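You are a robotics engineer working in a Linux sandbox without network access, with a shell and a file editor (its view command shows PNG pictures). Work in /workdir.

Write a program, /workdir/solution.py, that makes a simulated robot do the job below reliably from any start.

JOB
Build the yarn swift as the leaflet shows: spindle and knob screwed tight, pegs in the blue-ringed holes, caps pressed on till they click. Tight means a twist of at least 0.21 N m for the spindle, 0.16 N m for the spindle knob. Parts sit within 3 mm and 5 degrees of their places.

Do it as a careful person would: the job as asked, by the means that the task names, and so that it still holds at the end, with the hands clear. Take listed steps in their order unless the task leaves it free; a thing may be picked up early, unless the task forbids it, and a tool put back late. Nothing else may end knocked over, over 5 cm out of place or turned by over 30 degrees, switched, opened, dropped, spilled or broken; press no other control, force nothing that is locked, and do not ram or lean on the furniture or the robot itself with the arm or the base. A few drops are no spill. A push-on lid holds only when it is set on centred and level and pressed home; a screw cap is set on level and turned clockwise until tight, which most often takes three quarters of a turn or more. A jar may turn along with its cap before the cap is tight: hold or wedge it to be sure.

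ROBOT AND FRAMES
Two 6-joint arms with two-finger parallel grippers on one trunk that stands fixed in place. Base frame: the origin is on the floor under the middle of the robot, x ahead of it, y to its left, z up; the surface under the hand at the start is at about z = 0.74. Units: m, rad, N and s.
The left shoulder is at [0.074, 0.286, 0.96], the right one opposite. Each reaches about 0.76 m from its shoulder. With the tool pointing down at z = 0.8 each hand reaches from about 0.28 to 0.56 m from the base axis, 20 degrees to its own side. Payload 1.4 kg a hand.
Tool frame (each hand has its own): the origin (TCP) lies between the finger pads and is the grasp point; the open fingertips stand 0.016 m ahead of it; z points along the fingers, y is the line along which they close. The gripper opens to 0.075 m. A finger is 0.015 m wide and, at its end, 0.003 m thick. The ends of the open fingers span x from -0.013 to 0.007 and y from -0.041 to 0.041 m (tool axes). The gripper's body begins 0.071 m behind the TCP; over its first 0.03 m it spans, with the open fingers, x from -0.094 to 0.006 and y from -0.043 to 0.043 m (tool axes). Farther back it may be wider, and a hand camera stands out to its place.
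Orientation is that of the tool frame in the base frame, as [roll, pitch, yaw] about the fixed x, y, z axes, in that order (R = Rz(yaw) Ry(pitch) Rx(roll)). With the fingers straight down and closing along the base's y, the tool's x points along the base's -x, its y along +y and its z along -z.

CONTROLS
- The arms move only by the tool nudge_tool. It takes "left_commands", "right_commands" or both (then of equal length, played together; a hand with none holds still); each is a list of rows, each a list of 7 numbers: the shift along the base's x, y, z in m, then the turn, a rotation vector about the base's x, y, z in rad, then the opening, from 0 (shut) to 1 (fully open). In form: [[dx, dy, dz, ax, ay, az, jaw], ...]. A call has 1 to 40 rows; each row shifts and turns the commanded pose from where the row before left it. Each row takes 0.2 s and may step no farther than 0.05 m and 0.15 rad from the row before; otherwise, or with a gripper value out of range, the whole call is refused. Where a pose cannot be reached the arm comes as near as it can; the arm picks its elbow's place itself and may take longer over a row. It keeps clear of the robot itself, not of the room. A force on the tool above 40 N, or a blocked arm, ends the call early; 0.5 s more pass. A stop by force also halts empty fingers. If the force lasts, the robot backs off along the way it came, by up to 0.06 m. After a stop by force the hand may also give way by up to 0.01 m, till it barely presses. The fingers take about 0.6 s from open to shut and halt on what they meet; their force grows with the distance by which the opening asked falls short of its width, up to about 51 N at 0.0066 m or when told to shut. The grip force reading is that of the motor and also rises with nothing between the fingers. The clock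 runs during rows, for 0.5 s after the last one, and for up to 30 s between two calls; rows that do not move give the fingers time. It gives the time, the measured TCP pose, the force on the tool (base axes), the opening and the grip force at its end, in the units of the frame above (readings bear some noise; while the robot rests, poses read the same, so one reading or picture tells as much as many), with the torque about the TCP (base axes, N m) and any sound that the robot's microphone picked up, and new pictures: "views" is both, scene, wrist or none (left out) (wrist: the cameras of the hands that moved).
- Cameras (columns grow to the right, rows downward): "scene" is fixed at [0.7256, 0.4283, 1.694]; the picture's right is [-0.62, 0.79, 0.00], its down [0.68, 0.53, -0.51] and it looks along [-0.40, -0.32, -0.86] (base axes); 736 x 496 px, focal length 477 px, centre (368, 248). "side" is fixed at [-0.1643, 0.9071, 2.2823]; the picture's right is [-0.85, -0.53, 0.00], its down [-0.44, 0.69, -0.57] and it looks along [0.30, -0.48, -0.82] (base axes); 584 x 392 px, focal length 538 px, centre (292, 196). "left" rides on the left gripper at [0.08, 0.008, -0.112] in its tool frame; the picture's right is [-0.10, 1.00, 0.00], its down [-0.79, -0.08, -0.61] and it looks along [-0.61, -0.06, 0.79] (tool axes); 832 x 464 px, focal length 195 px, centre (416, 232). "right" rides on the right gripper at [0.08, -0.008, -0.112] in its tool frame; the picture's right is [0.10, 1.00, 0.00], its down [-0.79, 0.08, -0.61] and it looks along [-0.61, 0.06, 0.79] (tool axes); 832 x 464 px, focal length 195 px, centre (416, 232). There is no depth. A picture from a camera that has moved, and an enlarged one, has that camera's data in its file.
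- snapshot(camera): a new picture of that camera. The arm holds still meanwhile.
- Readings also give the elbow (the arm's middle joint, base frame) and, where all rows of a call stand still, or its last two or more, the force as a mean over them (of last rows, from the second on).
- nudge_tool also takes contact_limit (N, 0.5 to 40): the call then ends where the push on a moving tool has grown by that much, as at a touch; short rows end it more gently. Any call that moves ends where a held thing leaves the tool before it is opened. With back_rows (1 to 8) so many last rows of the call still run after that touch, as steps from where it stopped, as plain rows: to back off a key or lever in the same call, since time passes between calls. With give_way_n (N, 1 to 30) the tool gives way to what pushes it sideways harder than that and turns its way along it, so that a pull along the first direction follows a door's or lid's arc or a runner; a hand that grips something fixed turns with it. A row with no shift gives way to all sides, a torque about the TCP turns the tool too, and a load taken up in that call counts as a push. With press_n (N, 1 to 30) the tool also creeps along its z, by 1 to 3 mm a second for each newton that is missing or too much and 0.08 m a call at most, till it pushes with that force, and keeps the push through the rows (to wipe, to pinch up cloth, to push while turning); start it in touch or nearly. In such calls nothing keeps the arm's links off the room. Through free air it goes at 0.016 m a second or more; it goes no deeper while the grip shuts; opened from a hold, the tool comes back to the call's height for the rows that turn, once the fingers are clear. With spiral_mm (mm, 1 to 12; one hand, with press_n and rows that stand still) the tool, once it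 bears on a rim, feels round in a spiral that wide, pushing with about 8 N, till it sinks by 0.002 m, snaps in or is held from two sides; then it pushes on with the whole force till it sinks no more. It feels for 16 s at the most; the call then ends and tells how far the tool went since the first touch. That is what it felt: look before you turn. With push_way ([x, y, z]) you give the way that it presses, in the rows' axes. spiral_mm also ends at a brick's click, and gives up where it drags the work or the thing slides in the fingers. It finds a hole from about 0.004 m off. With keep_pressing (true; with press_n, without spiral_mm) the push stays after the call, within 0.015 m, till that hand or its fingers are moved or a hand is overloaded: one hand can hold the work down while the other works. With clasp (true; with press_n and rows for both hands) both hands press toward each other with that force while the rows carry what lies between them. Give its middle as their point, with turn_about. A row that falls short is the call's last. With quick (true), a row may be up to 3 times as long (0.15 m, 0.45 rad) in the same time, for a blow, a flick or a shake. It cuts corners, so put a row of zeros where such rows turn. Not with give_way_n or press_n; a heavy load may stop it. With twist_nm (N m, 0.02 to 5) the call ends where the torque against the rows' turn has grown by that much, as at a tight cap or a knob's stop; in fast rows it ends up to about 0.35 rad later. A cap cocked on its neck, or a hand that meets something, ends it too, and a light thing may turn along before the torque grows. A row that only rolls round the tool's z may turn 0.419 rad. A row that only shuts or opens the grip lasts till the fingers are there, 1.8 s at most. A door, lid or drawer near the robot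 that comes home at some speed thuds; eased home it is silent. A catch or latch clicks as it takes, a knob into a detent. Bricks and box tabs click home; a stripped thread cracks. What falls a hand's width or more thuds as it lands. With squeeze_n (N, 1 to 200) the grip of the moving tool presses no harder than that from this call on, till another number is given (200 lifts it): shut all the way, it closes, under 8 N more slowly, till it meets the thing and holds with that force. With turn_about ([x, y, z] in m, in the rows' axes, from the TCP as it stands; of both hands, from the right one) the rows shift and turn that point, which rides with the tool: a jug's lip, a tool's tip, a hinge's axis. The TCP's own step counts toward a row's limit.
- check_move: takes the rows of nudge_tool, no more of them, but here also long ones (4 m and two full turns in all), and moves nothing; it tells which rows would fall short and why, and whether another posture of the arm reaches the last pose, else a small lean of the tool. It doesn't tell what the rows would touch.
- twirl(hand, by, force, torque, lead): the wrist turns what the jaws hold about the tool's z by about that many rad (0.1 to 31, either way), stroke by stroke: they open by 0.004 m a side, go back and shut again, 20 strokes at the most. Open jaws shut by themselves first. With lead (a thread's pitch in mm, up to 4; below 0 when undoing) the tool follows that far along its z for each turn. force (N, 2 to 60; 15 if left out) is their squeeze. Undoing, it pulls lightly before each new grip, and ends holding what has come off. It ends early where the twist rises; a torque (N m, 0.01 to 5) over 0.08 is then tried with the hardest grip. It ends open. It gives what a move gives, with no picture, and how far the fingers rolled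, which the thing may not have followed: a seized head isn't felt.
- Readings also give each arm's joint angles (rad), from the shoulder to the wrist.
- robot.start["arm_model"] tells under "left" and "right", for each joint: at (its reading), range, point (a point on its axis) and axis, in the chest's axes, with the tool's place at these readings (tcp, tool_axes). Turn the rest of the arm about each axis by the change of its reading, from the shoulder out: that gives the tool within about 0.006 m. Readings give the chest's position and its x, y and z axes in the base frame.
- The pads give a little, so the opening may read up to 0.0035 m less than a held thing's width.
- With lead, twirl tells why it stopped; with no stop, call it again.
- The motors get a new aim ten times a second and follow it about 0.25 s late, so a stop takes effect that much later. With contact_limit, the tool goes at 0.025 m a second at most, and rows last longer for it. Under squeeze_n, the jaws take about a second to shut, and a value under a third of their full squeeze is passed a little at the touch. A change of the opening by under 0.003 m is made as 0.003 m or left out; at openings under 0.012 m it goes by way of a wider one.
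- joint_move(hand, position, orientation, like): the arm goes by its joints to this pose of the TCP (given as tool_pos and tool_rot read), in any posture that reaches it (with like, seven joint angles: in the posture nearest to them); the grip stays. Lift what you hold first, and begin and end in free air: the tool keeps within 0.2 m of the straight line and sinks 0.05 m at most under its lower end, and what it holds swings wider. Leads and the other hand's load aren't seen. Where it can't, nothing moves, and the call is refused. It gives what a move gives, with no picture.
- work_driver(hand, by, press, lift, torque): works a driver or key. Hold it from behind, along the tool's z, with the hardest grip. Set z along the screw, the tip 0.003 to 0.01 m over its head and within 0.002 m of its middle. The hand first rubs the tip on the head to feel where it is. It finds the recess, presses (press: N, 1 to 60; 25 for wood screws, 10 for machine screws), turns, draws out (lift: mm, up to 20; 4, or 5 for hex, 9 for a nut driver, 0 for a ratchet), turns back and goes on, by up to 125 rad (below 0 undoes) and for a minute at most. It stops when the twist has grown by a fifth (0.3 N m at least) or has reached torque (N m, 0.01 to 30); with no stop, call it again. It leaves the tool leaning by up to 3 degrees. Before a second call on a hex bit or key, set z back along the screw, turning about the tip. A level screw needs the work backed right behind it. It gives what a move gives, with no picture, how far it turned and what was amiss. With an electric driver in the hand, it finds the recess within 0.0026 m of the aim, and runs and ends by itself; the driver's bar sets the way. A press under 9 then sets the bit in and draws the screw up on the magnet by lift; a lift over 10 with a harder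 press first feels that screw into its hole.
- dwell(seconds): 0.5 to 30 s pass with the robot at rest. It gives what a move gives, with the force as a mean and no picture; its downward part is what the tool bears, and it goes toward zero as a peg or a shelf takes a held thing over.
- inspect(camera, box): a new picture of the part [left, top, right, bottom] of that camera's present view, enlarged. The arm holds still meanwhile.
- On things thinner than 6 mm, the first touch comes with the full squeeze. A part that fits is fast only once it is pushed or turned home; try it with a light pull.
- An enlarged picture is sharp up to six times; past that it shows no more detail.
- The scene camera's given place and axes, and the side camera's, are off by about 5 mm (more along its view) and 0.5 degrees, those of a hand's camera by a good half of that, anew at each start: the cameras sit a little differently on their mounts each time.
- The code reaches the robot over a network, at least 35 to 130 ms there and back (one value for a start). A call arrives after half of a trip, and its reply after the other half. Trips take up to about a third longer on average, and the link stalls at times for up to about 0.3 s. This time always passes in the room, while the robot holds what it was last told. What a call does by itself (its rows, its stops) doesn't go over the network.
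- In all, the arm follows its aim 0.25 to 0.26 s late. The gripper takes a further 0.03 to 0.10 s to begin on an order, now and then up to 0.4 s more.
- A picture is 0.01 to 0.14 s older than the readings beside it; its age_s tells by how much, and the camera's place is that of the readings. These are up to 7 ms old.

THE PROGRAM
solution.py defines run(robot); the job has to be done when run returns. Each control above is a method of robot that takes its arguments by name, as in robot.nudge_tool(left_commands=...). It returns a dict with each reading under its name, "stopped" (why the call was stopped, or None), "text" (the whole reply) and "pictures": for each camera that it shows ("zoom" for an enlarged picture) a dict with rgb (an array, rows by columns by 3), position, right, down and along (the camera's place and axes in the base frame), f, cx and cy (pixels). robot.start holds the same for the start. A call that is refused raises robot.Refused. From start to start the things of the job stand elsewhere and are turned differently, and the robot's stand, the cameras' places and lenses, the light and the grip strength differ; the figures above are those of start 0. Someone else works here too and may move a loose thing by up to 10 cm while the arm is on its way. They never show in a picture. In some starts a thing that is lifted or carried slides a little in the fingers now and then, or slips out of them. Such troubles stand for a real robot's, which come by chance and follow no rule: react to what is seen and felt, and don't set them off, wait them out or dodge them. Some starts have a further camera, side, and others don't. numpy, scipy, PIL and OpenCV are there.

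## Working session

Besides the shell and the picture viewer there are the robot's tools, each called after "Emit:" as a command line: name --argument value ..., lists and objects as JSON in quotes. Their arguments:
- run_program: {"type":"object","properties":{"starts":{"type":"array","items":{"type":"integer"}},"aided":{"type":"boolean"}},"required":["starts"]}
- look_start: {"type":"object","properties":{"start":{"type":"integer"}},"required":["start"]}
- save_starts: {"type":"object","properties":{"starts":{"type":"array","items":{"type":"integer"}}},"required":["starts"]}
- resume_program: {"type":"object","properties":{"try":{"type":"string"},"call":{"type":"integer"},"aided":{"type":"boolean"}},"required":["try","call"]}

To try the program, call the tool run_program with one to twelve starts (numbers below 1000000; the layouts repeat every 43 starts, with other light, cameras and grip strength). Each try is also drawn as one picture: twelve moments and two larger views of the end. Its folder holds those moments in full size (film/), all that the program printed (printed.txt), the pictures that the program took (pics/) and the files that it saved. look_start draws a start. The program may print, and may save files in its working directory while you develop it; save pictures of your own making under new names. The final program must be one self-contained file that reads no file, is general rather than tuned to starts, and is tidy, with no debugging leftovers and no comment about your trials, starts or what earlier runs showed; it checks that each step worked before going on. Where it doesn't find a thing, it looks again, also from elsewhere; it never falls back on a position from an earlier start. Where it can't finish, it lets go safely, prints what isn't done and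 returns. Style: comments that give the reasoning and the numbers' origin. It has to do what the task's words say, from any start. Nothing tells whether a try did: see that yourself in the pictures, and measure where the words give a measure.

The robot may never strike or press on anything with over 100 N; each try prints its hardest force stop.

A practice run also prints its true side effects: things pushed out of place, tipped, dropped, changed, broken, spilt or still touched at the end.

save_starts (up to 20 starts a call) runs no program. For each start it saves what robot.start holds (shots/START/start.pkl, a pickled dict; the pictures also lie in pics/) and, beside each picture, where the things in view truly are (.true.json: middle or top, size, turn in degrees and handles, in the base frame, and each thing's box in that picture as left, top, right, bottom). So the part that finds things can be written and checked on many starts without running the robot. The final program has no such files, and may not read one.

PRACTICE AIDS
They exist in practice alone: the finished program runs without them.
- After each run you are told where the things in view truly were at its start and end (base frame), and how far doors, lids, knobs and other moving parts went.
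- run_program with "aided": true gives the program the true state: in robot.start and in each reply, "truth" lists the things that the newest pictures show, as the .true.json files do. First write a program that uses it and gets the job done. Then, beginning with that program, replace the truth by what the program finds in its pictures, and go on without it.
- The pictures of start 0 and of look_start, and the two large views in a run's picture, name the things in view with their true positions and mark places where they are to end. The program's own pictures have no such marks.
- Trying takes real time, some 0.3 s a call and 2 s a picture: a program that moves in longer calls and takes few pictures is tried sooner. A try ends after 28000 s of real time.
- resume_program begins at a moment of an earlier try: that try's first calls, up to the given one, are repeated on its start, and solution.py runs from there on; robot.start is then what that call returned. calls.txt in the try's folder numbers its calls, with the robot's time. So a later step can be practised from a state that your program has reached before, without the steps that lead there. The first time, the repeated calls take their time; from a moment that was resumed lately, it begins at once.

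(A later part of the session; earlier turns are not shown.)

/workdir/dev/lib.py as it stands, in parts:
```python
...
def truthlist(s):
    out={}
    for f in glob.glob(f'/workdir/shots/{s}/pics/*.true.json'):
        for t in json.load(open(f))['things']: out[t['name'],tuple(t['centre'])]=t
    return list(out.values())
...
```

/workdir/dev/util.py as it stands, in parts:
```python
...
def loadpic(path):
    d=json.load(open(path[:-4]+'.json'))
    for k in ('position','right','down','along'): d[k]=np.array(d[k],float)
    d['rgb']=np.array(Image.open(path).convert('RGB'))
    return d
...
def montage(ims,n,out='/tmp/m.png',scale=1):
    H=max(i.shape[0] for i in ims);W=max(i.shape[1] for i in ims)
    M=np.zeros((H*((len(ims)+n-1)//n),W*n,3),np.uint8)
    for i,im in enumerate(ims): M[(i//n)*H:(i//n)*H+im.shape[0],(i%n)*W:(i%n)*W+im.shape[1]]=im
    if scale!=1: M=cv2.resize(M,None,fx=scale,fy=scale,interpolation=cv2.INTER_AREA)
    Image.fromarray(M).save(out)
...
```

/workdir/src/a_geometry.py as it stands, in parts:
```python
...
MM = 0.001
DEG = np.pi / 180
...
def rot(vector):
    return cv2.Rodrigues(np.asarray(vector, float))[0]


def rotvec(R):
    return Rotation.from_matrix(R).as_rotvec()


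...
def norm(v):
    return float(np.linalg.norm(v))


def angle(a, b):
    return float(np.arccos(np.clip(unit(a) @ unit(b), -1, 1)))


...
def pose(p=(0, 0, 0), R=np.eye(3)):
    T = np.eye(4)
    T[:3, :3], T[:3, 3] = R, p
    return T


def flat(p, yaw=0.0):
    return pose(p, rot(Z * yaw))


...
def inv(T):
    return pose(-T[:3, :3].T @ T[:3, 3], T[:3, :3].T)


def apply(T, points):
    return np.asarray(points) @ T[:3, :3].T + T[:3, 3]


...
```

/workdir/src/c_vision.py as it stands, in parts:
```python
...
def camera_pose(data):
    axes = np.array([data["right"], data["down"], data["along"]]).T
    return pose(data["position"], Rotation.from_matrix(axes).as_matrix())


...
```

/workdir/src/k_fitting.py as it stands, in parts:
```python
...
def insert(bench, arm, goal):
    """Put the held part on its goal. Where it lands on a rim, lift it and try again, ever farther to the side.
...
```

View /tmp/m.png

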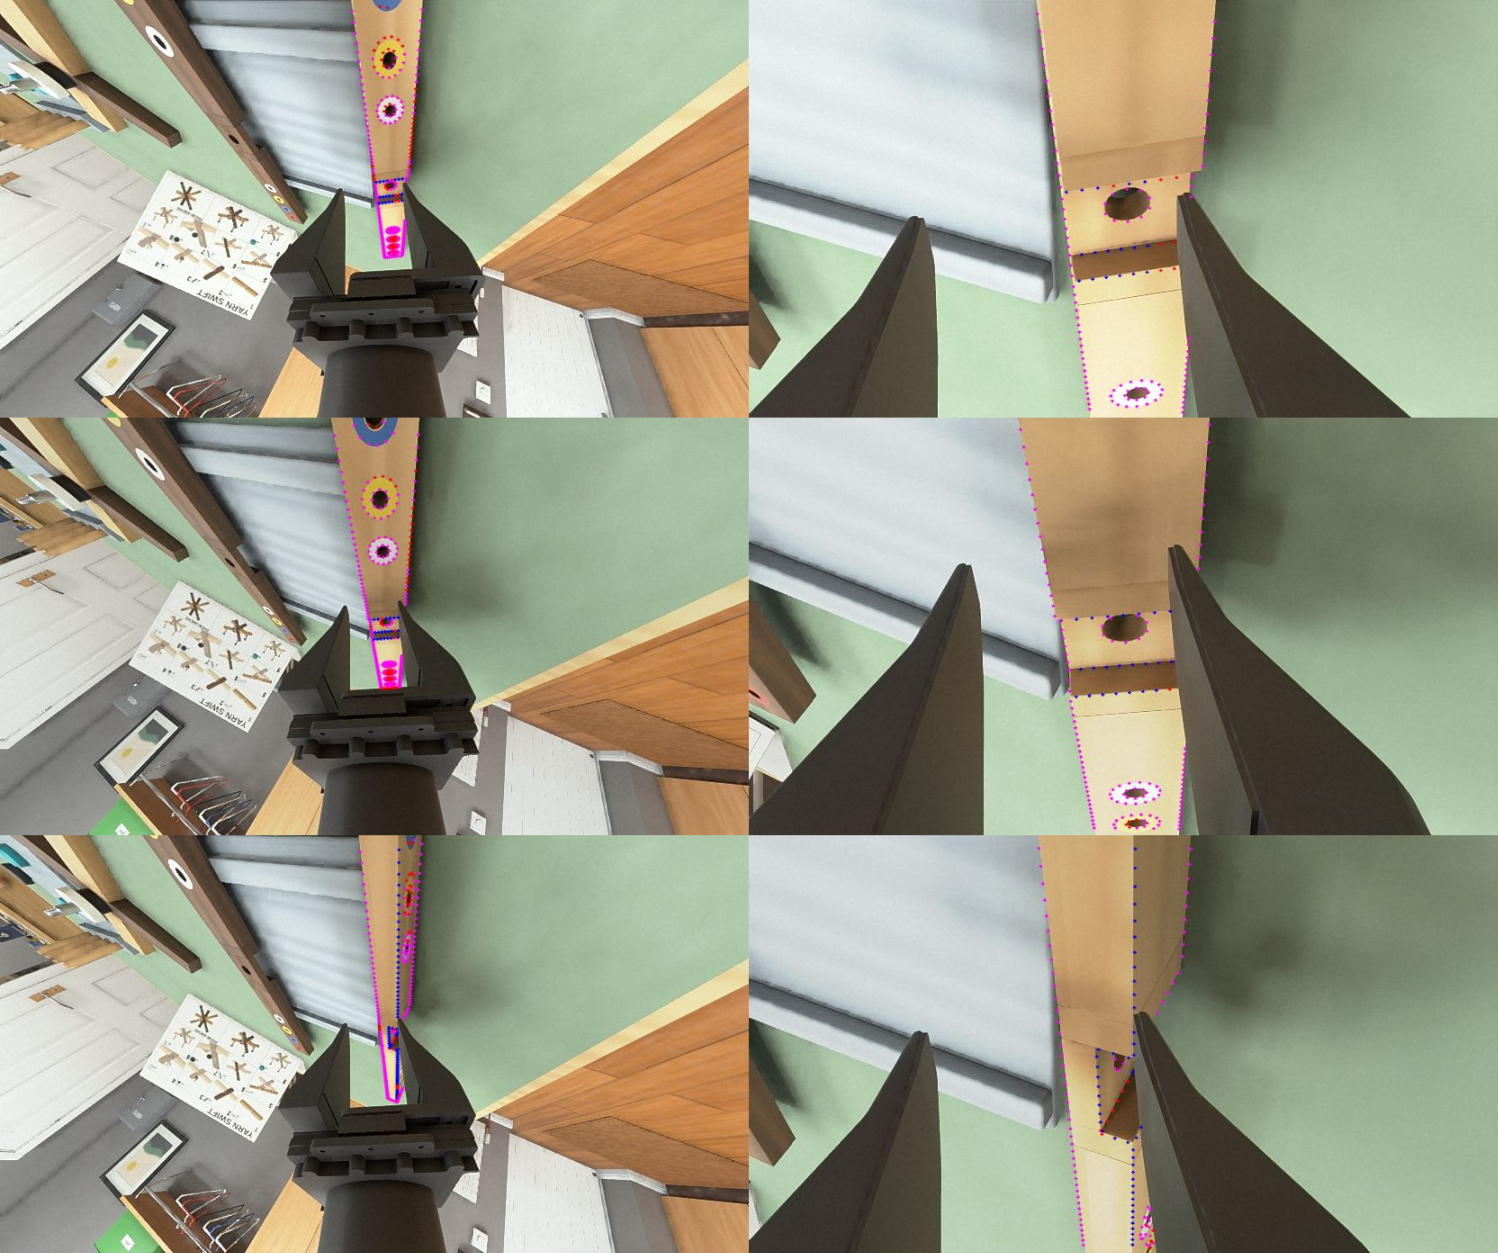

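```bash
cd /workdir; grep -n -A12 "step6" runs/025_start1/printed.txt | cut -c1-300 | head -20; grep -n -A75 "step6" runs/025_start4/printed.txt | cut -c1-330 | head -60
```

```text
105:== step6 call 433 t 668 cpu 107
106-plan knob 4.6 stops 0 [('r', 18, 0, 0.5), ('r', 18, 1, 1.1)]
107-examine knob 0.65 (4.1 -0.7 24.0 | 2.5 179.9 0.3) tilt 180
108-[68] plan knob 18.5 stops 50 [('r', 33, 45, 2.2), ('r', np.int64(33), 30, 2.3), ('r', 12, 30, 1.0), ('r', np.int64(12), 45, 2.5), ('r', 18, 0, 0.4), ('r', 18, 1, 1.1)]
109-examine knob 0.86 (-4.2 1.9 -23.5 | -158.9 -84.4 -0.0) tilt 0
110-[69] plan knob 4.6 stops 50 [('r', 18, 0, 0.5), ('r', 18, 1, 1.1)]
111-examine knob 0.84 (2.5 -1.8 27.8 | 42.6 -172.9 -2.2) tilt 178
112-[70] plan knob 17.6 stops 50 [('r', 33, 43, 1.2), ('r', np.int64(33), 30, 2.3), ('r', 12, 30, 1.0), ('r', np.int64(12), 45, 2.5), ('r', 18, 0, 0.4), ('r', 18, 1, 1.1)]
113-examine knob 0.80 (-1.7 0.6 -28.3 | 94.9 150.3 -0.8) tilt 0
114-[71] plan knob 4.6 stops 50 [('r', 18, 0, 0.5), ('r', 18, 1, 1.1)]
115-examine knob 0.76 (1.9 -0.4 27.7 | 40.1 -175.0 -4.4) tilt 177
116-[72] plan knob 17.6 stops 50 [('r', 33, 42, 1.2), ('r', np.int64(33), 30, 2.3), ('r', 12, 30, 1.0), ('r', np.int64(12), 45, 2.5), ('r', 18, 0, 0.4), ('r', 18, 1, 1.1)]
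117-examine knob 0.88 (-2.6 1.4 -27.2 | 174.8 29.9 -1.0) tilt 0
133:== step6 call 501 t 719 cpu 117
134-plan knob 4.5 stops 0 [('r', 18, 0, 0.4), ('r', 18, 1, 1.1)]
135-examine knob 0.93 (-0.1 -0.3 0.0 | 0.0 0.1 0.0) tilt 0
136-[86] examine knob 0.92 (0.1 0.1 -0.2 | 0.0 0.0 -0.1) tilt 0
137-[87] at grip (-0.4 0.3 -0.1 | -0.0 -0.2 0.0) width 34.9
138-[88] knob 0.97/147 in hand (-0.0 -0.9 0.6 | 0.9 -0.1 -0.1) plan knob 1.1 stops 0 [('r', 0, 1, 1.1)]
139-== hover514 call 514 t 741 cpu 119
140-[89] knob 0.80/133 in hand (-0.1 -0.2 -0.0 | 0.8 0.0 0.0) miss (-1.5 -2.0 12.7 | -0.5 0.6 0.0)
141-[90] knob 0.86/142 in hand (-0.1 0.0 -0.4 | -0.3 -0.1 -0.1) miss (0.3 -0.7 0.4 | 0.3 0.2 0.0)
142-13:(1.8 1.7 15.0) 10:(-0.2 0.7 8.0) 7:(0.6 0.4 6.0) 6:(0.5 0.5 5.9) [91] knob 0.93/147 in hand (0.0 -0.3 -0.4 | 1.1 0.0 0.0) LEFT -0.1
143-[92]  stroke 0 h 7.0 hand (1.1 -3.2 0.5) yaw -90 twist 0.01
144-[93] pale foot 0.64/104 stroke 1 h 5.8 hand (-0.4 0.3 -3.0) yaw -90 twist 0.07
145-[94] pale foot 0.64/104 stroke 2 h 5.1 hand (-0.5 -0.8 -1.2) yaw -90 twist 0.06
146-[95] pale foot 0.65/104 stroke 3 h 4.4 hand (0.3 -0.2 -0.2) yaw -90 twist 0.06
147-[96] pale foot 0.63/110 stroke 4 h 3.7 hand (1.8 -1.2 0.7) yaw -90 twist 0.00
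148-[97] pale foot 0.67/110 stroke 5 h 3.0 hand (0.1 -1.7 -1.3) yaw -90 twist 0.06
149-[98] pale foot 0.67/106 stroke 6 h 2.3 hand (1.8 -1.1 0.5) yaw -90 twist 0.04
150-[99] pale foot 0.69/108 stroke 7 h 1.6 hand (2.0 -1.3 0.4) yaw -90 0 2 1 3 0 8 8 5 7 twist 0.07
151-[100]  stroke 8 h 1.2 hand (0.9 -1.9 0.5) yaw -91 -0 -0 6 2 1 -3 8 4 5 twist 0.05
152-[101] pale foot 0.69/137 stroke 9 h 0.5 hand (0.7 -2.0 -1.2) yaw -90 1 0 -3 -3 2 5 7 9 3 twist 0.03
153-[102]  stroke 10 h -0.2 hand (1.4 -0.9 -0.2) yaw -90 -1 -0 -0 -0 1 6 7 5 9 twist 0.09
154-[103]  stroke 11 h -0.7 hand (1.7 -1.0 -0.4) yaw -90 -0 -2 -4 -3 -2 1 4 4 6 twist 0.06
155-[104] knob 0.65/235 stroke 12 h -1.5 hand (-0.6 -1.4 -0.2) yaw -90 2 -1 1 1 2 4 7 7 7 twist 0.07
156-[105] knob 0.61/232 stroke 13 h -2.4 hand (0.1 -0.3 -0.5) yaw -90 -2 -4 -2 1 -1 3 4 4 3 twist 0.03
157-[106]  stroke 14 h -3.0 hand (0.6 -0.9 0.3) yaw -90 -1 -3 -0 1 2 5 2 7 3 twist 0.03
158-[107] knob 0.65/234 stroke 15 h -3.8 hand (0.7 -1.6 0.4) yaw -90 -4 5 23 28 26 32 twist 0.32
159-[108] pale foot 0.67/103 SEATED? knob 0.71 (-0.4 0.5 -1.1 | -5.3 -4.7 0.1)
160-plan knob 5.1 stops 0 [('r', 18, 6, 1.0), ('r', 18, 2, 1.1)]
161-examine knob 0.83 (-2.4 1.2 -1.7 | 1.1 2.1 -0.1) tilt 4
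162-[109] examine knob 0.87 (0.0 -0.2 1.2 | 0.5 1.0 -0.1) tilt 3
163-[110] at grip (0.5 -1.6 -1.0 | 0.0 -0.1 -0.1) width 34.9
164-[111] knob 0.78/141 in hand (0.0 0.8 -1.0 | -0.8 -0.1 -0.1) plan knob 1.1 stops 0 [('r', 0, 1, 1.1)]
165-== hover740 call 740 t 1103 cpu 142
166-[112] knob 0.84/132 pale foot 0.04/73 pale arm 0.07/173 [113] knob 0.89/132 pale foot 0.02/55 pale arm 0.09/155 in hand (0.0 -0.1 -0.1 | 0.2 -0.0 -0.0) LOST pale foot
167-== lost742 call 742 t 1103 cpu 146
168-seek pale foot
169-pale foot 0.28
170-
171-
172-
173-   ! nudge_tool 796 None right hand out of reach, approached as far as the arm can: row 29 (row 29: joint 4 at its end (1 is at the shoulder); short by 0.004 m and 0.052 rad)
174-CRASH Trouble("the pale foot wasn't found") seek:1462 < persist:1799 < go:1946 < guarded:1939
175-== crash call 808 t 1331 cpu 187
```

```bash
cd /workdir; python - <<'E'
import sys; sys.path.insert(0,'/workdir/dev')
from util import *
def L(d,n): return np.array(Image.open(glob.glob(f'/workdir/runs/{d}/s{n:03d}_*.jpg')[0]))[:,832:]
montage([L('025_start1',68),L('025_start1',69),L('025_start4',92),L('025_start4',101),L('025_start4',107),L('025_start4',108)],2)
E
```

```text
(no output)
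```

View /tmp/m.png

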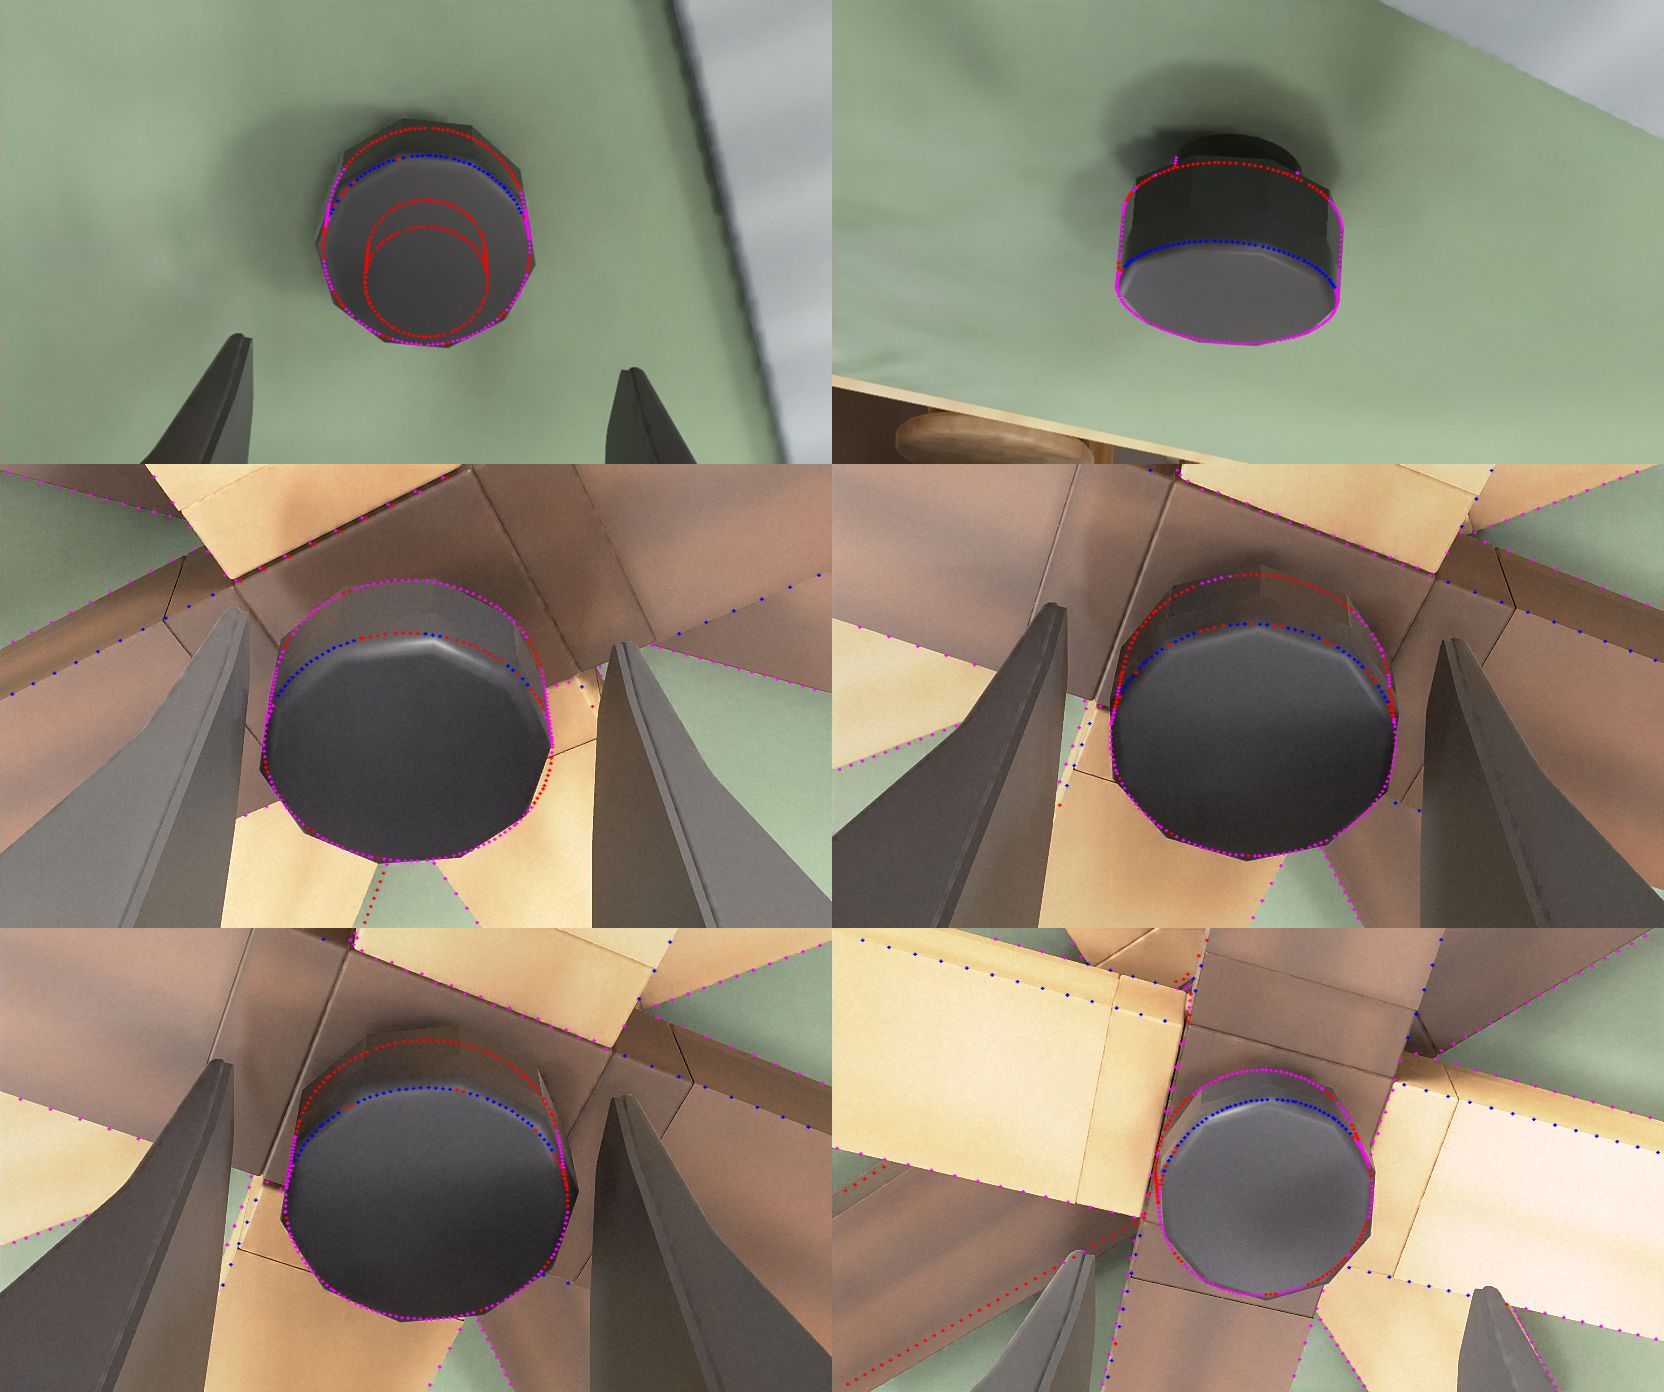

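```bash
cd /workdir; python - <<'E'
import sys; sys.path.insert(0,'/workdir/dev')
from lib import *
for s in range(20):
    for t in truthlist(s):
        if t['name'] in('spindle knob',): print(s,{k:v for k,v in t.items() if k not in('name','box','handles')})
for t in truthlist(0):
    if t['name'] in('peg cap','nylon bush','skein peg'): print({k:v for k,v in t.items() if k not in('box','handles')})
E
ls runs/025_start1/pics | tail -40 | tr '\n' ' '; cat runs/025_start1/pics/$(ls runs/025_start1/pics | grep json | tail -3 | head -1)
```

```text
0 {'centre': [0.208, -0.41, 0.759], 'size': [0.036, 0.036, 0.022], 'yaw': -136.0, 'tilt': 0, 'foot_top_z': [0.748, 0.77]}
1 {'centre': [0.375, -0.443, 0.751], 'size': [0.036, 0.036, 0.022], 'yaw': -171.0, 'tilt': 0, 'foot_top_z': [0.74, 0.762]}
2 {'centre': [0.261, -0.361, 0.759], 'size': [0.036, 0.036, 0.022], 'yaw': -123.0, 'tilt': 0, 'foot_top_z': [0.748, 0.77]}
3 {'centre': [0.307, -0.293, 0.759], 'size': [0.036, 0.036, 0.022], 'yaw': 97.0, 'tilt': 0, 'foot_top_z': [0.748, 0.77]}
4 {'centre': [0.311, -0.46, 0.759], 'size': [0.036, 0.036, 0.022], 'yaw': 89.0, 'tilt': 0, 'foot_top_z': [0.748, 0.77]}
5 {'centre': [0.341, -0.39, 0.751], 'size': [0.036, 0.036, 0.022], 'yaw': 64.0, 'tilt': 0, 'foot_top_z': [0.74, 0.762]}
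6 {'centre': [0.373, -0.426, 0.751], 'size': [0.036, 0.036, 0.022], 'yaw': 64.0, 'tilt': 0, 'foot_top_z': [0.74, 0.762]}
7 {'centre': [0.349, -0.416, 0.758], 'size': [0.036, 0.036, 0.022], 'yaw': 4.0, 'tilt': 90, 'foot_top_z': [0.735, 0.781]}
8 {'centre': [0.221, -0.304, 0.755], 'size': [0.036, 0.036, 0.022], 'yaw': 31.0, 'tilt': 50, 'foot_top_z': [0.729, 0.782]}
9 {'centre': [0.257, -0.322, 0.759], 'size': [0.036, 0.036, 0.022], 'yaw': -57.0, 'tilt': 0, 'foot_top_z': [0.748, 0.77]}
10 {'centre': [0.229, -0.404, 0.755], 'size': [0.036, 0.036, 0.022], 'yaw': -64.0, 'tilt': 50, 'foot_top_z': [0.731, 0.779]}
11 {'centre': [0.314, -0.284, 0.759], 'size': [0.036, 0.036, 0.022], 'yaw': -116.0, 'tilt': 0, 'foot_top_z': [0.748, 0.77]}
12 {'centre': [0.349, -0.492, 0.751], 'size': [0.036, 0.036, 0.022], 'yaw': -69.0, 'tilt': 0, 'foot_top_z': [0.74, 0.762]}
13 {'centre': [0.207, -0.309, 0.759], 'size': [0.036, 0.036, 0.022], 'yaw': 135.0, 'tilt': 0, 'foot_top_z': [0.748, 0.77]}
14 {'centre': [0.246, -0.457, 0.759], 'size': [0.036, 0.036, 0.022], 'yaw': -159.0, 'tilt': 0, 'foot_top_z': [0.748, 0.77]}
15 {'centre': [0.219, -0.343, 0.751], 'size': [0.036, 0.036, 0.022], 'yaw': 156.0, 'tilt': 0, 'foot_top_z': [0.74, 0.762]}
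16 {'centre': [0.407, -0.445, 0.751], 'size': [0.036, 0.036, 0.022], 'yaw': 142.0, 'tilt': 0, 'foot_top_z': [0.74, 0.762]}
17 {'centre': [0.367, -0.407, 0.759], 'size': [0.036, 0.036, 0.022], 'yaw': -22.0, 'tilt': 0, 'foot_top_z': [0.748, 0.77]}
18 {'centre': [0.421, -0.444, 0.751], 'size': [0.036, 0.036, 0.022], 'yaw': 127.0, 'tilt': 0, 'foot_top_z': [0.74, 0.762]}
19 {'centre': [0.418, -0.535, 0.751], 'size': [0.036, 0.036, 0.022], 'yaw': 90.0, 'tilt': 0, 'foot_top_z': [0.74, 0.762]}
{'name': 'nylon bush', 'centre': [0.212, -0.336, 0.754], 'size': [0.044, 0.044, 0.012], 'yaw': 84.0, 'tilt': 0, 'foot_top_z': [0.748, 0.76]}
{'name': 'skein peg', 'centre': [0.44, -0.27, 0.808], 'size': [0.016, 0.016, 0.117], 'yaw': -90.0, 'tilt': 0, 'foot_top_z': [0.75, 0.867]}
{'name': 'skein peg', 'centre': [0.44, -0.32, 0.808], 'size': [0.016, 0.016, 0.117], 'yaw': -90.0, 'tilt': 0, 'foot_top_z': [0.75, 0.867]}
{'name': 'skein peg', 'centre': [0.44, -0.37, 0.808], 'size': [0.016, 0.016, 0.117], 'yaw': -90.0, 'tilt': 0, 'foot_top_z': [0.75, 0.867]}
{'name': 'skein peg', 'centre': [0.44, -0.42, 0.808], 'size': [0.016, 0.016, 0.117], 'yaw': -90.0, 'tilt': 0, 'foot_top_z': [0.75, 0.867]}
{'name': 'peg cap', 'centre': [0.37, -0.275, 0.758], 'size': [0.03, 0.03, 0.02], 'yaw': -90.0, 'tilt': 0, 'foot_top_z': [0.748, 0.768]}
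{'name': 'peg cap', 'centre': [0.397, -0.34, 0.758], 'size': [0.03, 0.03, 0.02], 'yaw': 114.0, 'tilt': 0, 'foot_top_z': [0.748, 0.768]}
{'name': 'peg cap', 'centre': [0.505, -0.353, 0.75], 'size': [0.03, 0.03, 0.02], 'yaw': -41.0, 'tilt': 0, 'foot_top_z': [0.74, 0.76]}
{'name': 'peg cap', 'centre': [0.338, -0.326, 0.758], 'size': [0.03, 0.03, 0.02], 'yaw': -131.0, 'tilt': 0, 'foot_top_z': [0.748, 0.768]}
602_right.json 602_right.png 603_zoom.json 603_zoom.png 605_right.json 605_right.png 606_zoom.json 606_zoom.png 608_right.json 608_right.png 609_zoom.json 609_zoom.png 611_right.json 611_right.png 612_zoom.json 612_zoom.png 614_right.json 614_right.png 615_zoom.json 615_zoom.png 618_right.json 618_right.png 619_zoom.json 619_zoom.png 621_right.json 621_right.png 622_zoom.json 622_zoom.png 624_right.json 624_right.png 625_zoom.json 625_zoom.png 627_right.json 627_right.png 628_zoom.json 628_zoom.png 630_right.json 630_right.png 631_zoom.json 631_zoom.png {"position": [0.3013, -0.419, 0.9282], "right": [0.3094, 0.9509, -0.0016], "down": [0.7677, -0.2487, 0.5905], "along": [0.5612, -0.1839, -0.807], "f": 1103.9, "cx": 421.7, "cy": 481.0, "age_s": 0.024}
```

```bash
cd /workdir; cat > /tmp/k.py <<'E'
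import sys; sys.path.insert(0,'/workdir/dev')
from lib import *
from scipy.optimize import least_squares
fs=sorted(glob.glob('/workdir/runs/025_start1/pics/*_zoom.png'))[-12:]
ims=[np.array(Image.open(f).convert('RGB')) for f in fs]
def enh(i): return (255*(i/255.)**0.55).astype(np.uint8)
print([os.path.basename(f) for f in fs])
montage([enh(i)[40:420,200:660] for i in ims[-4:]],2,scale=1.6)
E
python /tmp/k.py
```

```text
['597_zoom.png', '600_zoom.png', '603_zoom.png', '606_zoom.png', '609_zoom.png', '612_zoom.png', '615_zoom.png', '619_zoom.png', '622_zoom.png', '625_zoom.png', '628_zoom.png', '631_zoom.png']
```

View /tmp/m.png

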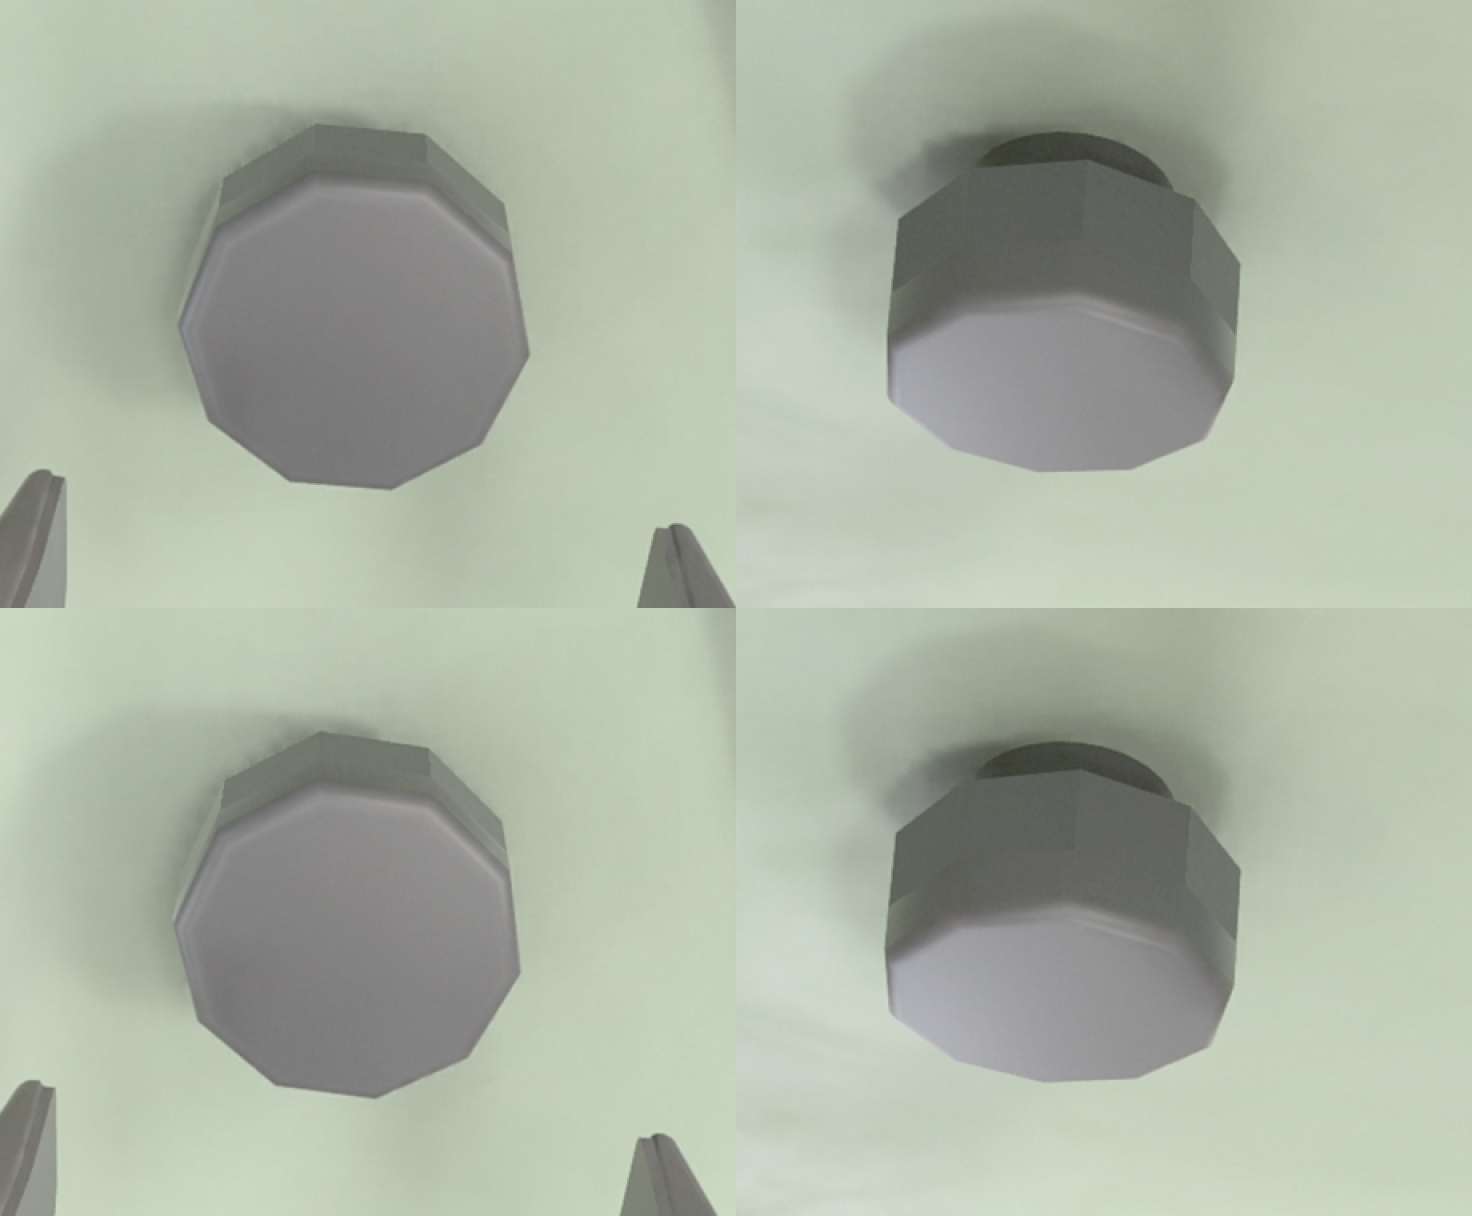

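```bash
cd /workdir; cat > /tmp/k.py <<'E'
import sys; sys.path.insert(0,'/workdir/dev')
from lib import *
from scipy.optimize import least_squares
def P(x,y,row,col): return ((x-736*col)/1.6+200,(y-608*row)/1.6+40)
# hand-picked corners: picture 625 (top right) and 622 (top left)
A=loadpic('/workdir/runs/025_start1/pics/625_zoom.png'); B=loadpic('/workdir/runs/025_start1/pics/622_zoom.png')
lowA=[P(x,y,0,1) for x,y in [(898,219),(970,168),(1089,159),(1195,199),(1241,264)]]
topA=[P(x,y,0,1) for x,y in [(1234,381),(1204,439),(1130,469),(1037,471),(951,448),(888,398)]]
bossA=[P(x,y,0,1) for x,y in [(978,164),(1010,141),(1060,131),(1110,139),(1150,162),(1172,188)]]
lowB=[P(x,y,0,0) for x,y in [(223,178),(316,123),(426,134),(504,203)]]
topB=[P(x,y,0,0) for x,y in [(529,354),(482,444),(391,490),(290,481),(208,420),(178,327)]]
def proj(d,T,pts):
    s=apply(T,pts); return np.array([d['cx'],d['cy']])+d['f']*s[:,:2]/s[:,2:]
def ring(r,z,ks): a=np.array(ks)*36*DEG; return np.c_[r*np.cos(a),r*np.sin(a),np.full(len(a),z)]*MM
def res(v,ztop):
    z0,rb=v[:2]; out=[]
    for d,low,top,ks,kt,x in ((A,lowA,topA,[0,-1,-2,-3,-4],[-4,-5,-6,-7,-8,-9],v[2:8]),(B,lowB,topB,[0,-1,-2,-3],[-4,-5,-6,-7,-8,-9],v[8:14])):
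        T=pose(x[:3],rot(x[3:]))
        out+=[(proj(d,T,ring(18,z0,ks))-low).ravel(),(proj(d,T,ring(18,ztop,kt))-top).ravel()]
        if d is A:
            c=proj(d,T,ring(rb,0,np.arange(0,10,0.01))); out.append([np.linalg.norm(c-p,axis=1).min() for p in bossA])
    return np.concatenate(out)
best=None
for ztop in (22,21.5,21):
  best=None
  for y1 in range(0,360,45):
    v=[8,10]
    for d in (A,B):
        T=inv(camera_pose(d))@flat([0.375,-0.443,0.74],y1*DEG); v+=[*T[:3,3],*rotvec(T[:3,:3])]
    r=least_squares(res,v,args=(ztop,),x_scale='jac')
    if best is None or r.cost<best.cost: best=r
  print(ztop,best.x[:2],np.sqrt(2*best.cost/len(best.fun)),[ (angle((camera_pose(d)@pose(x[:3],rot(x[3:])))[:3,2],Z)/DEG,x[2]) for d,x in((A,best.x[2:8]),(B,best.x[8:14]))])
E
python /tmp/k.py
```

```text
22 [ 8.72 10.57] 0.9841390234468405 [(2.278702494492116, np.float64(0.15559130481607855)), (2.0698978215512334, np.float64(0.19945996129609664))]
21.5 [ 8.33 10.86] 0.9200461253767697 [(2.3143483795294055, np.float64(0.15517600962460804)), (2.2006731832278517, np.float64(0.1989162451659156))]
21 [  7.92 -11.19] 0.9327752611644468 [(2.387460345952298, np.float64(0.1548636581369788)), (2.305968819548416, np.float64(0.1983984035424216))]
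```

```bash
cd /workdir; sed -n 1,60p runs/025_start6/printed.txt | cut -c1-260
```

```text
leaflet 0.90 rack 0.88 pale foot 0.96 pale arm 0.76 dark foot 0.91 dark arm 0.75 rest 0.28
leaflet 0.94 rack 0.86 pale foot 0.95 pale arm 0.77 dark foot 0.93 dark arm 0.77 rest 0.87
cap 0.88 cap 0.84 cap 0.86 cap 0.82 bush 0.84 spindle 0.70 knob 0.97
== step0 call 21 t 45 cpu 45
site 2.1 (array([ 0.4 , -0.02]), 136) from [0.42 0.04]
plan pale foot 4.5 stops 0 [('l', 10, 0, 0.9), ('l', 10, 0, 0.6)]
examine pale foot 0.94 (-1.4 2.4 0.1 | 0.1 -0.4 -0.1) tilt 0
[1] examine pale foot 0.92 (0.0 0.0 -0.3 | 0.1 -0.0 0.0) tilt 0
[2] at grip (-0.6 0.4 -1.1 | -0.0 0.0 -0.1) width 39.6
[3] pale foot 0.97/232 in hand (-0.1 -0.6 0.2 | 0.4 0.1 -0.2) plan pale foot 0.8 stops 0 [('l', 0, 0, 0.8)]
[4] pale foot 0.96/232 in hand (0.2 0.2 -0.2 | 0.0 0.2 -0.2) set down (-1.1 1.0 0.2 | -0.0 -0.1 0.1)
examine pale foot 0.96 (0.5 0.1 0.2 | -0.0 -0.0 -0.1) tilt 0
[5] == step1 call 43 t 95 cpu 49
plan dark foot 4.3 stops 0 [('l', 3, 2, 0.4), ('l', 3, 0, 0.9)]
examine dark foot 0.96 (-1.7 -0.4 1.5 | -2.5 0.1 -0.1) tilt 0
[6] examine dark foot 0.96 (-1.0 0.3 0.1 | 0.0 -0.0 0.1) tilt 0
[7] at grip (-0.4 -0.3 -3.1 | -0.0 -0.2 0.2) width 39.8
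[8] dark foot 0.97/185 in hand (-0.7 -0.4 0.3 | 0.6 -0.1 0.2) plan dark foot 1.2 stops 0 [('l', 0, 1, 1.2)]
== hover56 call 56 t 112 cpu 50
[9] dark foot 1.00/181 in hand (-0.6 0.0 0.1 | 0.1 -0.1 0.2) miss (-2.2 -5.8 14.1 | -0.6 0.4 0.0)
[10] dark foot 1.00/180 in hand (-0.8 0.0 -0.1 | 0.1 -0.1 0.2) miss (1.6 0.6 0.5 | 0.0 -0.0 0.3)
27:(2.4 -1.1 29.0) 24:(1.3 -0.2 24.4) 21:(1.0 -0.4 24.2) 13:(1.5 0.5 23.6) [11] dark foot 0.99/180 in hand (-0.9 0.1 0.0 | 0.0 -0.1 0.2) LEFT 24.3
[12] dark foot 0.93/180 in hand (-0.5 0.0 -1.7 | 1.0 -0.3 0.4) miss (-0.2 3.8 -2.3 | 1.6 -0.2 -0.5)
[13] dark foot 0.99/178 in hand (-0.8 0.0 1.8 | -1.0 -0.0 0.3) miss (-0.0 0.8 -1.7 | -0.5 0.9 0.4)
27:(0.9 -2.5 29.1) 24:(0.5 -1.8 26.2) 21:(1.6 -2.5 25.6) [14] dark foot 0.99/179 in hand (-0.8 0.1 0.1 | -0.0 -0.1 0.2) LEFT 26.0
[15] dark foot 0.99/180 in hand (-0.8 0.0 0.1 | 0.1 -0.1 0.2) miss (0.1 0.8 1.6 | 0.2 0.3 -0.3)
27:(-0.6 0.5 28.9) 24:(-0.4 0.2 28.2) [16] dark foot 0.99/181 in hand (-0.8 0.1 -0.0 | -0.0 -0.1 0.2) LEFT 28.6
[17] dark foot 0.99/180 in hand (-0.8 0.1 0.2 | -0.0 -0.1 0.3) miss (-2.6 2.0 0.5 | 0.1 0.6 0.1)
[18] dark foot 0.99/178 in hand (-0.9 0.1 0.1 | -0.0 -0.1 0.2) miss (2.5 -1.3 4.5 | -0.3 -0.4 0.1)
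[19] dark foot 0.99/180 in hand (-0.9 0.1 -0.0 | 0.0 -0.2 0.2) miss (1.4 -0.0 2.3 | -0.1 -0.2 0.1)
27:(0.8 0.1 27.4) 24:(-0.5 1.3 22.8) 21:(0.4 0.3 22.6) 13:(-0.0 -0.1 16.4) 5:(-0.3 0.0 9.2) [20] dark foot 0.99/170 in hand (-0.9 -0.2 -0.3 | 0.2 -0.1 0.3) LEFT 9.1
[21] dark foot 1.00/179 in hand (-0.8 0.4 0.4 | -0.1 -0.1 0.3) miss (0.3 -0.1 2.2 | 0.1 0.0 -0.0)
27:(0.5 -0.4 26.1) 24:(0.1 -0.2 26.1) 21:(1.2 -1.5 22.2) 13:(0.6 -1.0 14.7) 5:(0.7 -0.3 6.1) 0:(0.2 -0.6 1.2) [22] dark foot 0.91/171 in hand (-0.6 -0.1 -2.1 | 1.1 -0.4 0.4) LEFT 2.9
[23]  SEATED? dark foot 0.95 (1.0 0.6 2.3 | 0.3 -1.2 -0.1)
== step2 call 128 t 161 cpu 59
plan spindle 13.5 stops 20 [('r', 12, 42, 1.8), ('r', np.int64(12), 45, 2.8), ('l', 18, 0, 1.7), ('l', 18, 0, 1.1)]
examine spindle 0.33 (0.6 -1.6 0.6 | -0.6 1.3 -0.2) tilt 104
[24] LOST spindle
== lost132 call 132 t 176 cpu 65
seek spindle
spindle 0.50
spindle 0.61
plan spindle 15.5 stops 20 [('r', 23, 49, 2.8), ('r', np.int64(23), 45, 3.9), ('r', 18, 0, 1.7), ('r', 18, 0, 1.1)]
examine spindle 0.90 (-2.2 -2.8 -4.8 | 2.1 -1.1 -0.8) tilt 106
[25] examine spindle 0.90 (-0.5 -1.5 0.0 | -0.1 0.1 -0.7) tilt 107
[26] at grip (-0.5 -0.2 0.3 | 0.1 0.2 0.1) width 30.6
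[27] spindle 0.87/124 in hand (0.9 -0.2 -0.7 | 0.3 0.3 -0.1) plan spindle 17.9 stops 20 [('r', 0, 31, 2.8), ('r', 24, 45, 3.4), ('r', np.int64(24), 45, 2.9), ('r', 18, 0, 1.7), ('r', 18, 0, 1.1)]
[28] spindle 0.86/227 in hand (0.6 0.0 0.4 | 0.1 0.1 -0.0) set down (-0.9 -1.4 -0.9 | -0.3 0.2 -0.0)
plan spindle 12.2 stops 20 [('r', 59, 45, 2.3), ('r', np.int64(59), 45, 1.0), ('r', 18, 0, 1.7), ('r', 18, 0, 1.1)]
examine spindle 0.86 (-3.9 -4.7 4.1 | 12.5 -7.2 0.9) tilt 104
[29] plan spindle 14.4 stops 20 [('r', 24, 44, 2.7), ('r', np.int64(24), 45, 2.9), ('r', 18, 0, 1.7), ('r', 18, 0, 1.1)]
examine spindle 0.90 (0.1 -0.1 -0.5 | -1.6 1.2 0.2) tilt 102
[30] examine spindle 0.88 (0.3 0.1 0.3 | 0.1 -0.0 0.1) tilt 102
[31] at grip (-0.8 -0.5 0.7 | -0.1 0.1 0.1) width 30.4
[32] spindle 0.86/226 in hand (0.7 0.3 0.2 | -2.2 0.2 -0.2) plan spindle 16.1 stops 20 [('r', 0, 43, 1.0), ('r', 24, 45, 3.4), ('r', np.int64(24), 45, 2.9), ('r', 18, 0, 1.7), ('r', 18, 0, 1.1)]
[33] spindle 0.89/230 in hand (0.7 -0.1 -0.1 | -0.5 0.1 -0.0) set down (-0.9 -1.9 -1.5 | -0.5 0.3 0.1)
plan spindle 15.4 stops 20 [('r', 24, 45, 3.7), ('r', np.int64(24), 45, 2.9), ('r', 18, 0, 1.7), ('r', 18, 0, 1.1)]
examine spindle 0.89 (0.7 -0.2 -0.1 | -2.2 1.7 -0.2) tilt 102
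[34] examine spindle 0.89 (0.4 -0.1 0.2 | -0.4 0.3 0.2) tilt 102
[35] at grip (0.3 -0.0 1.0 | 0.2 -0.1 0.0) width 30.4
```

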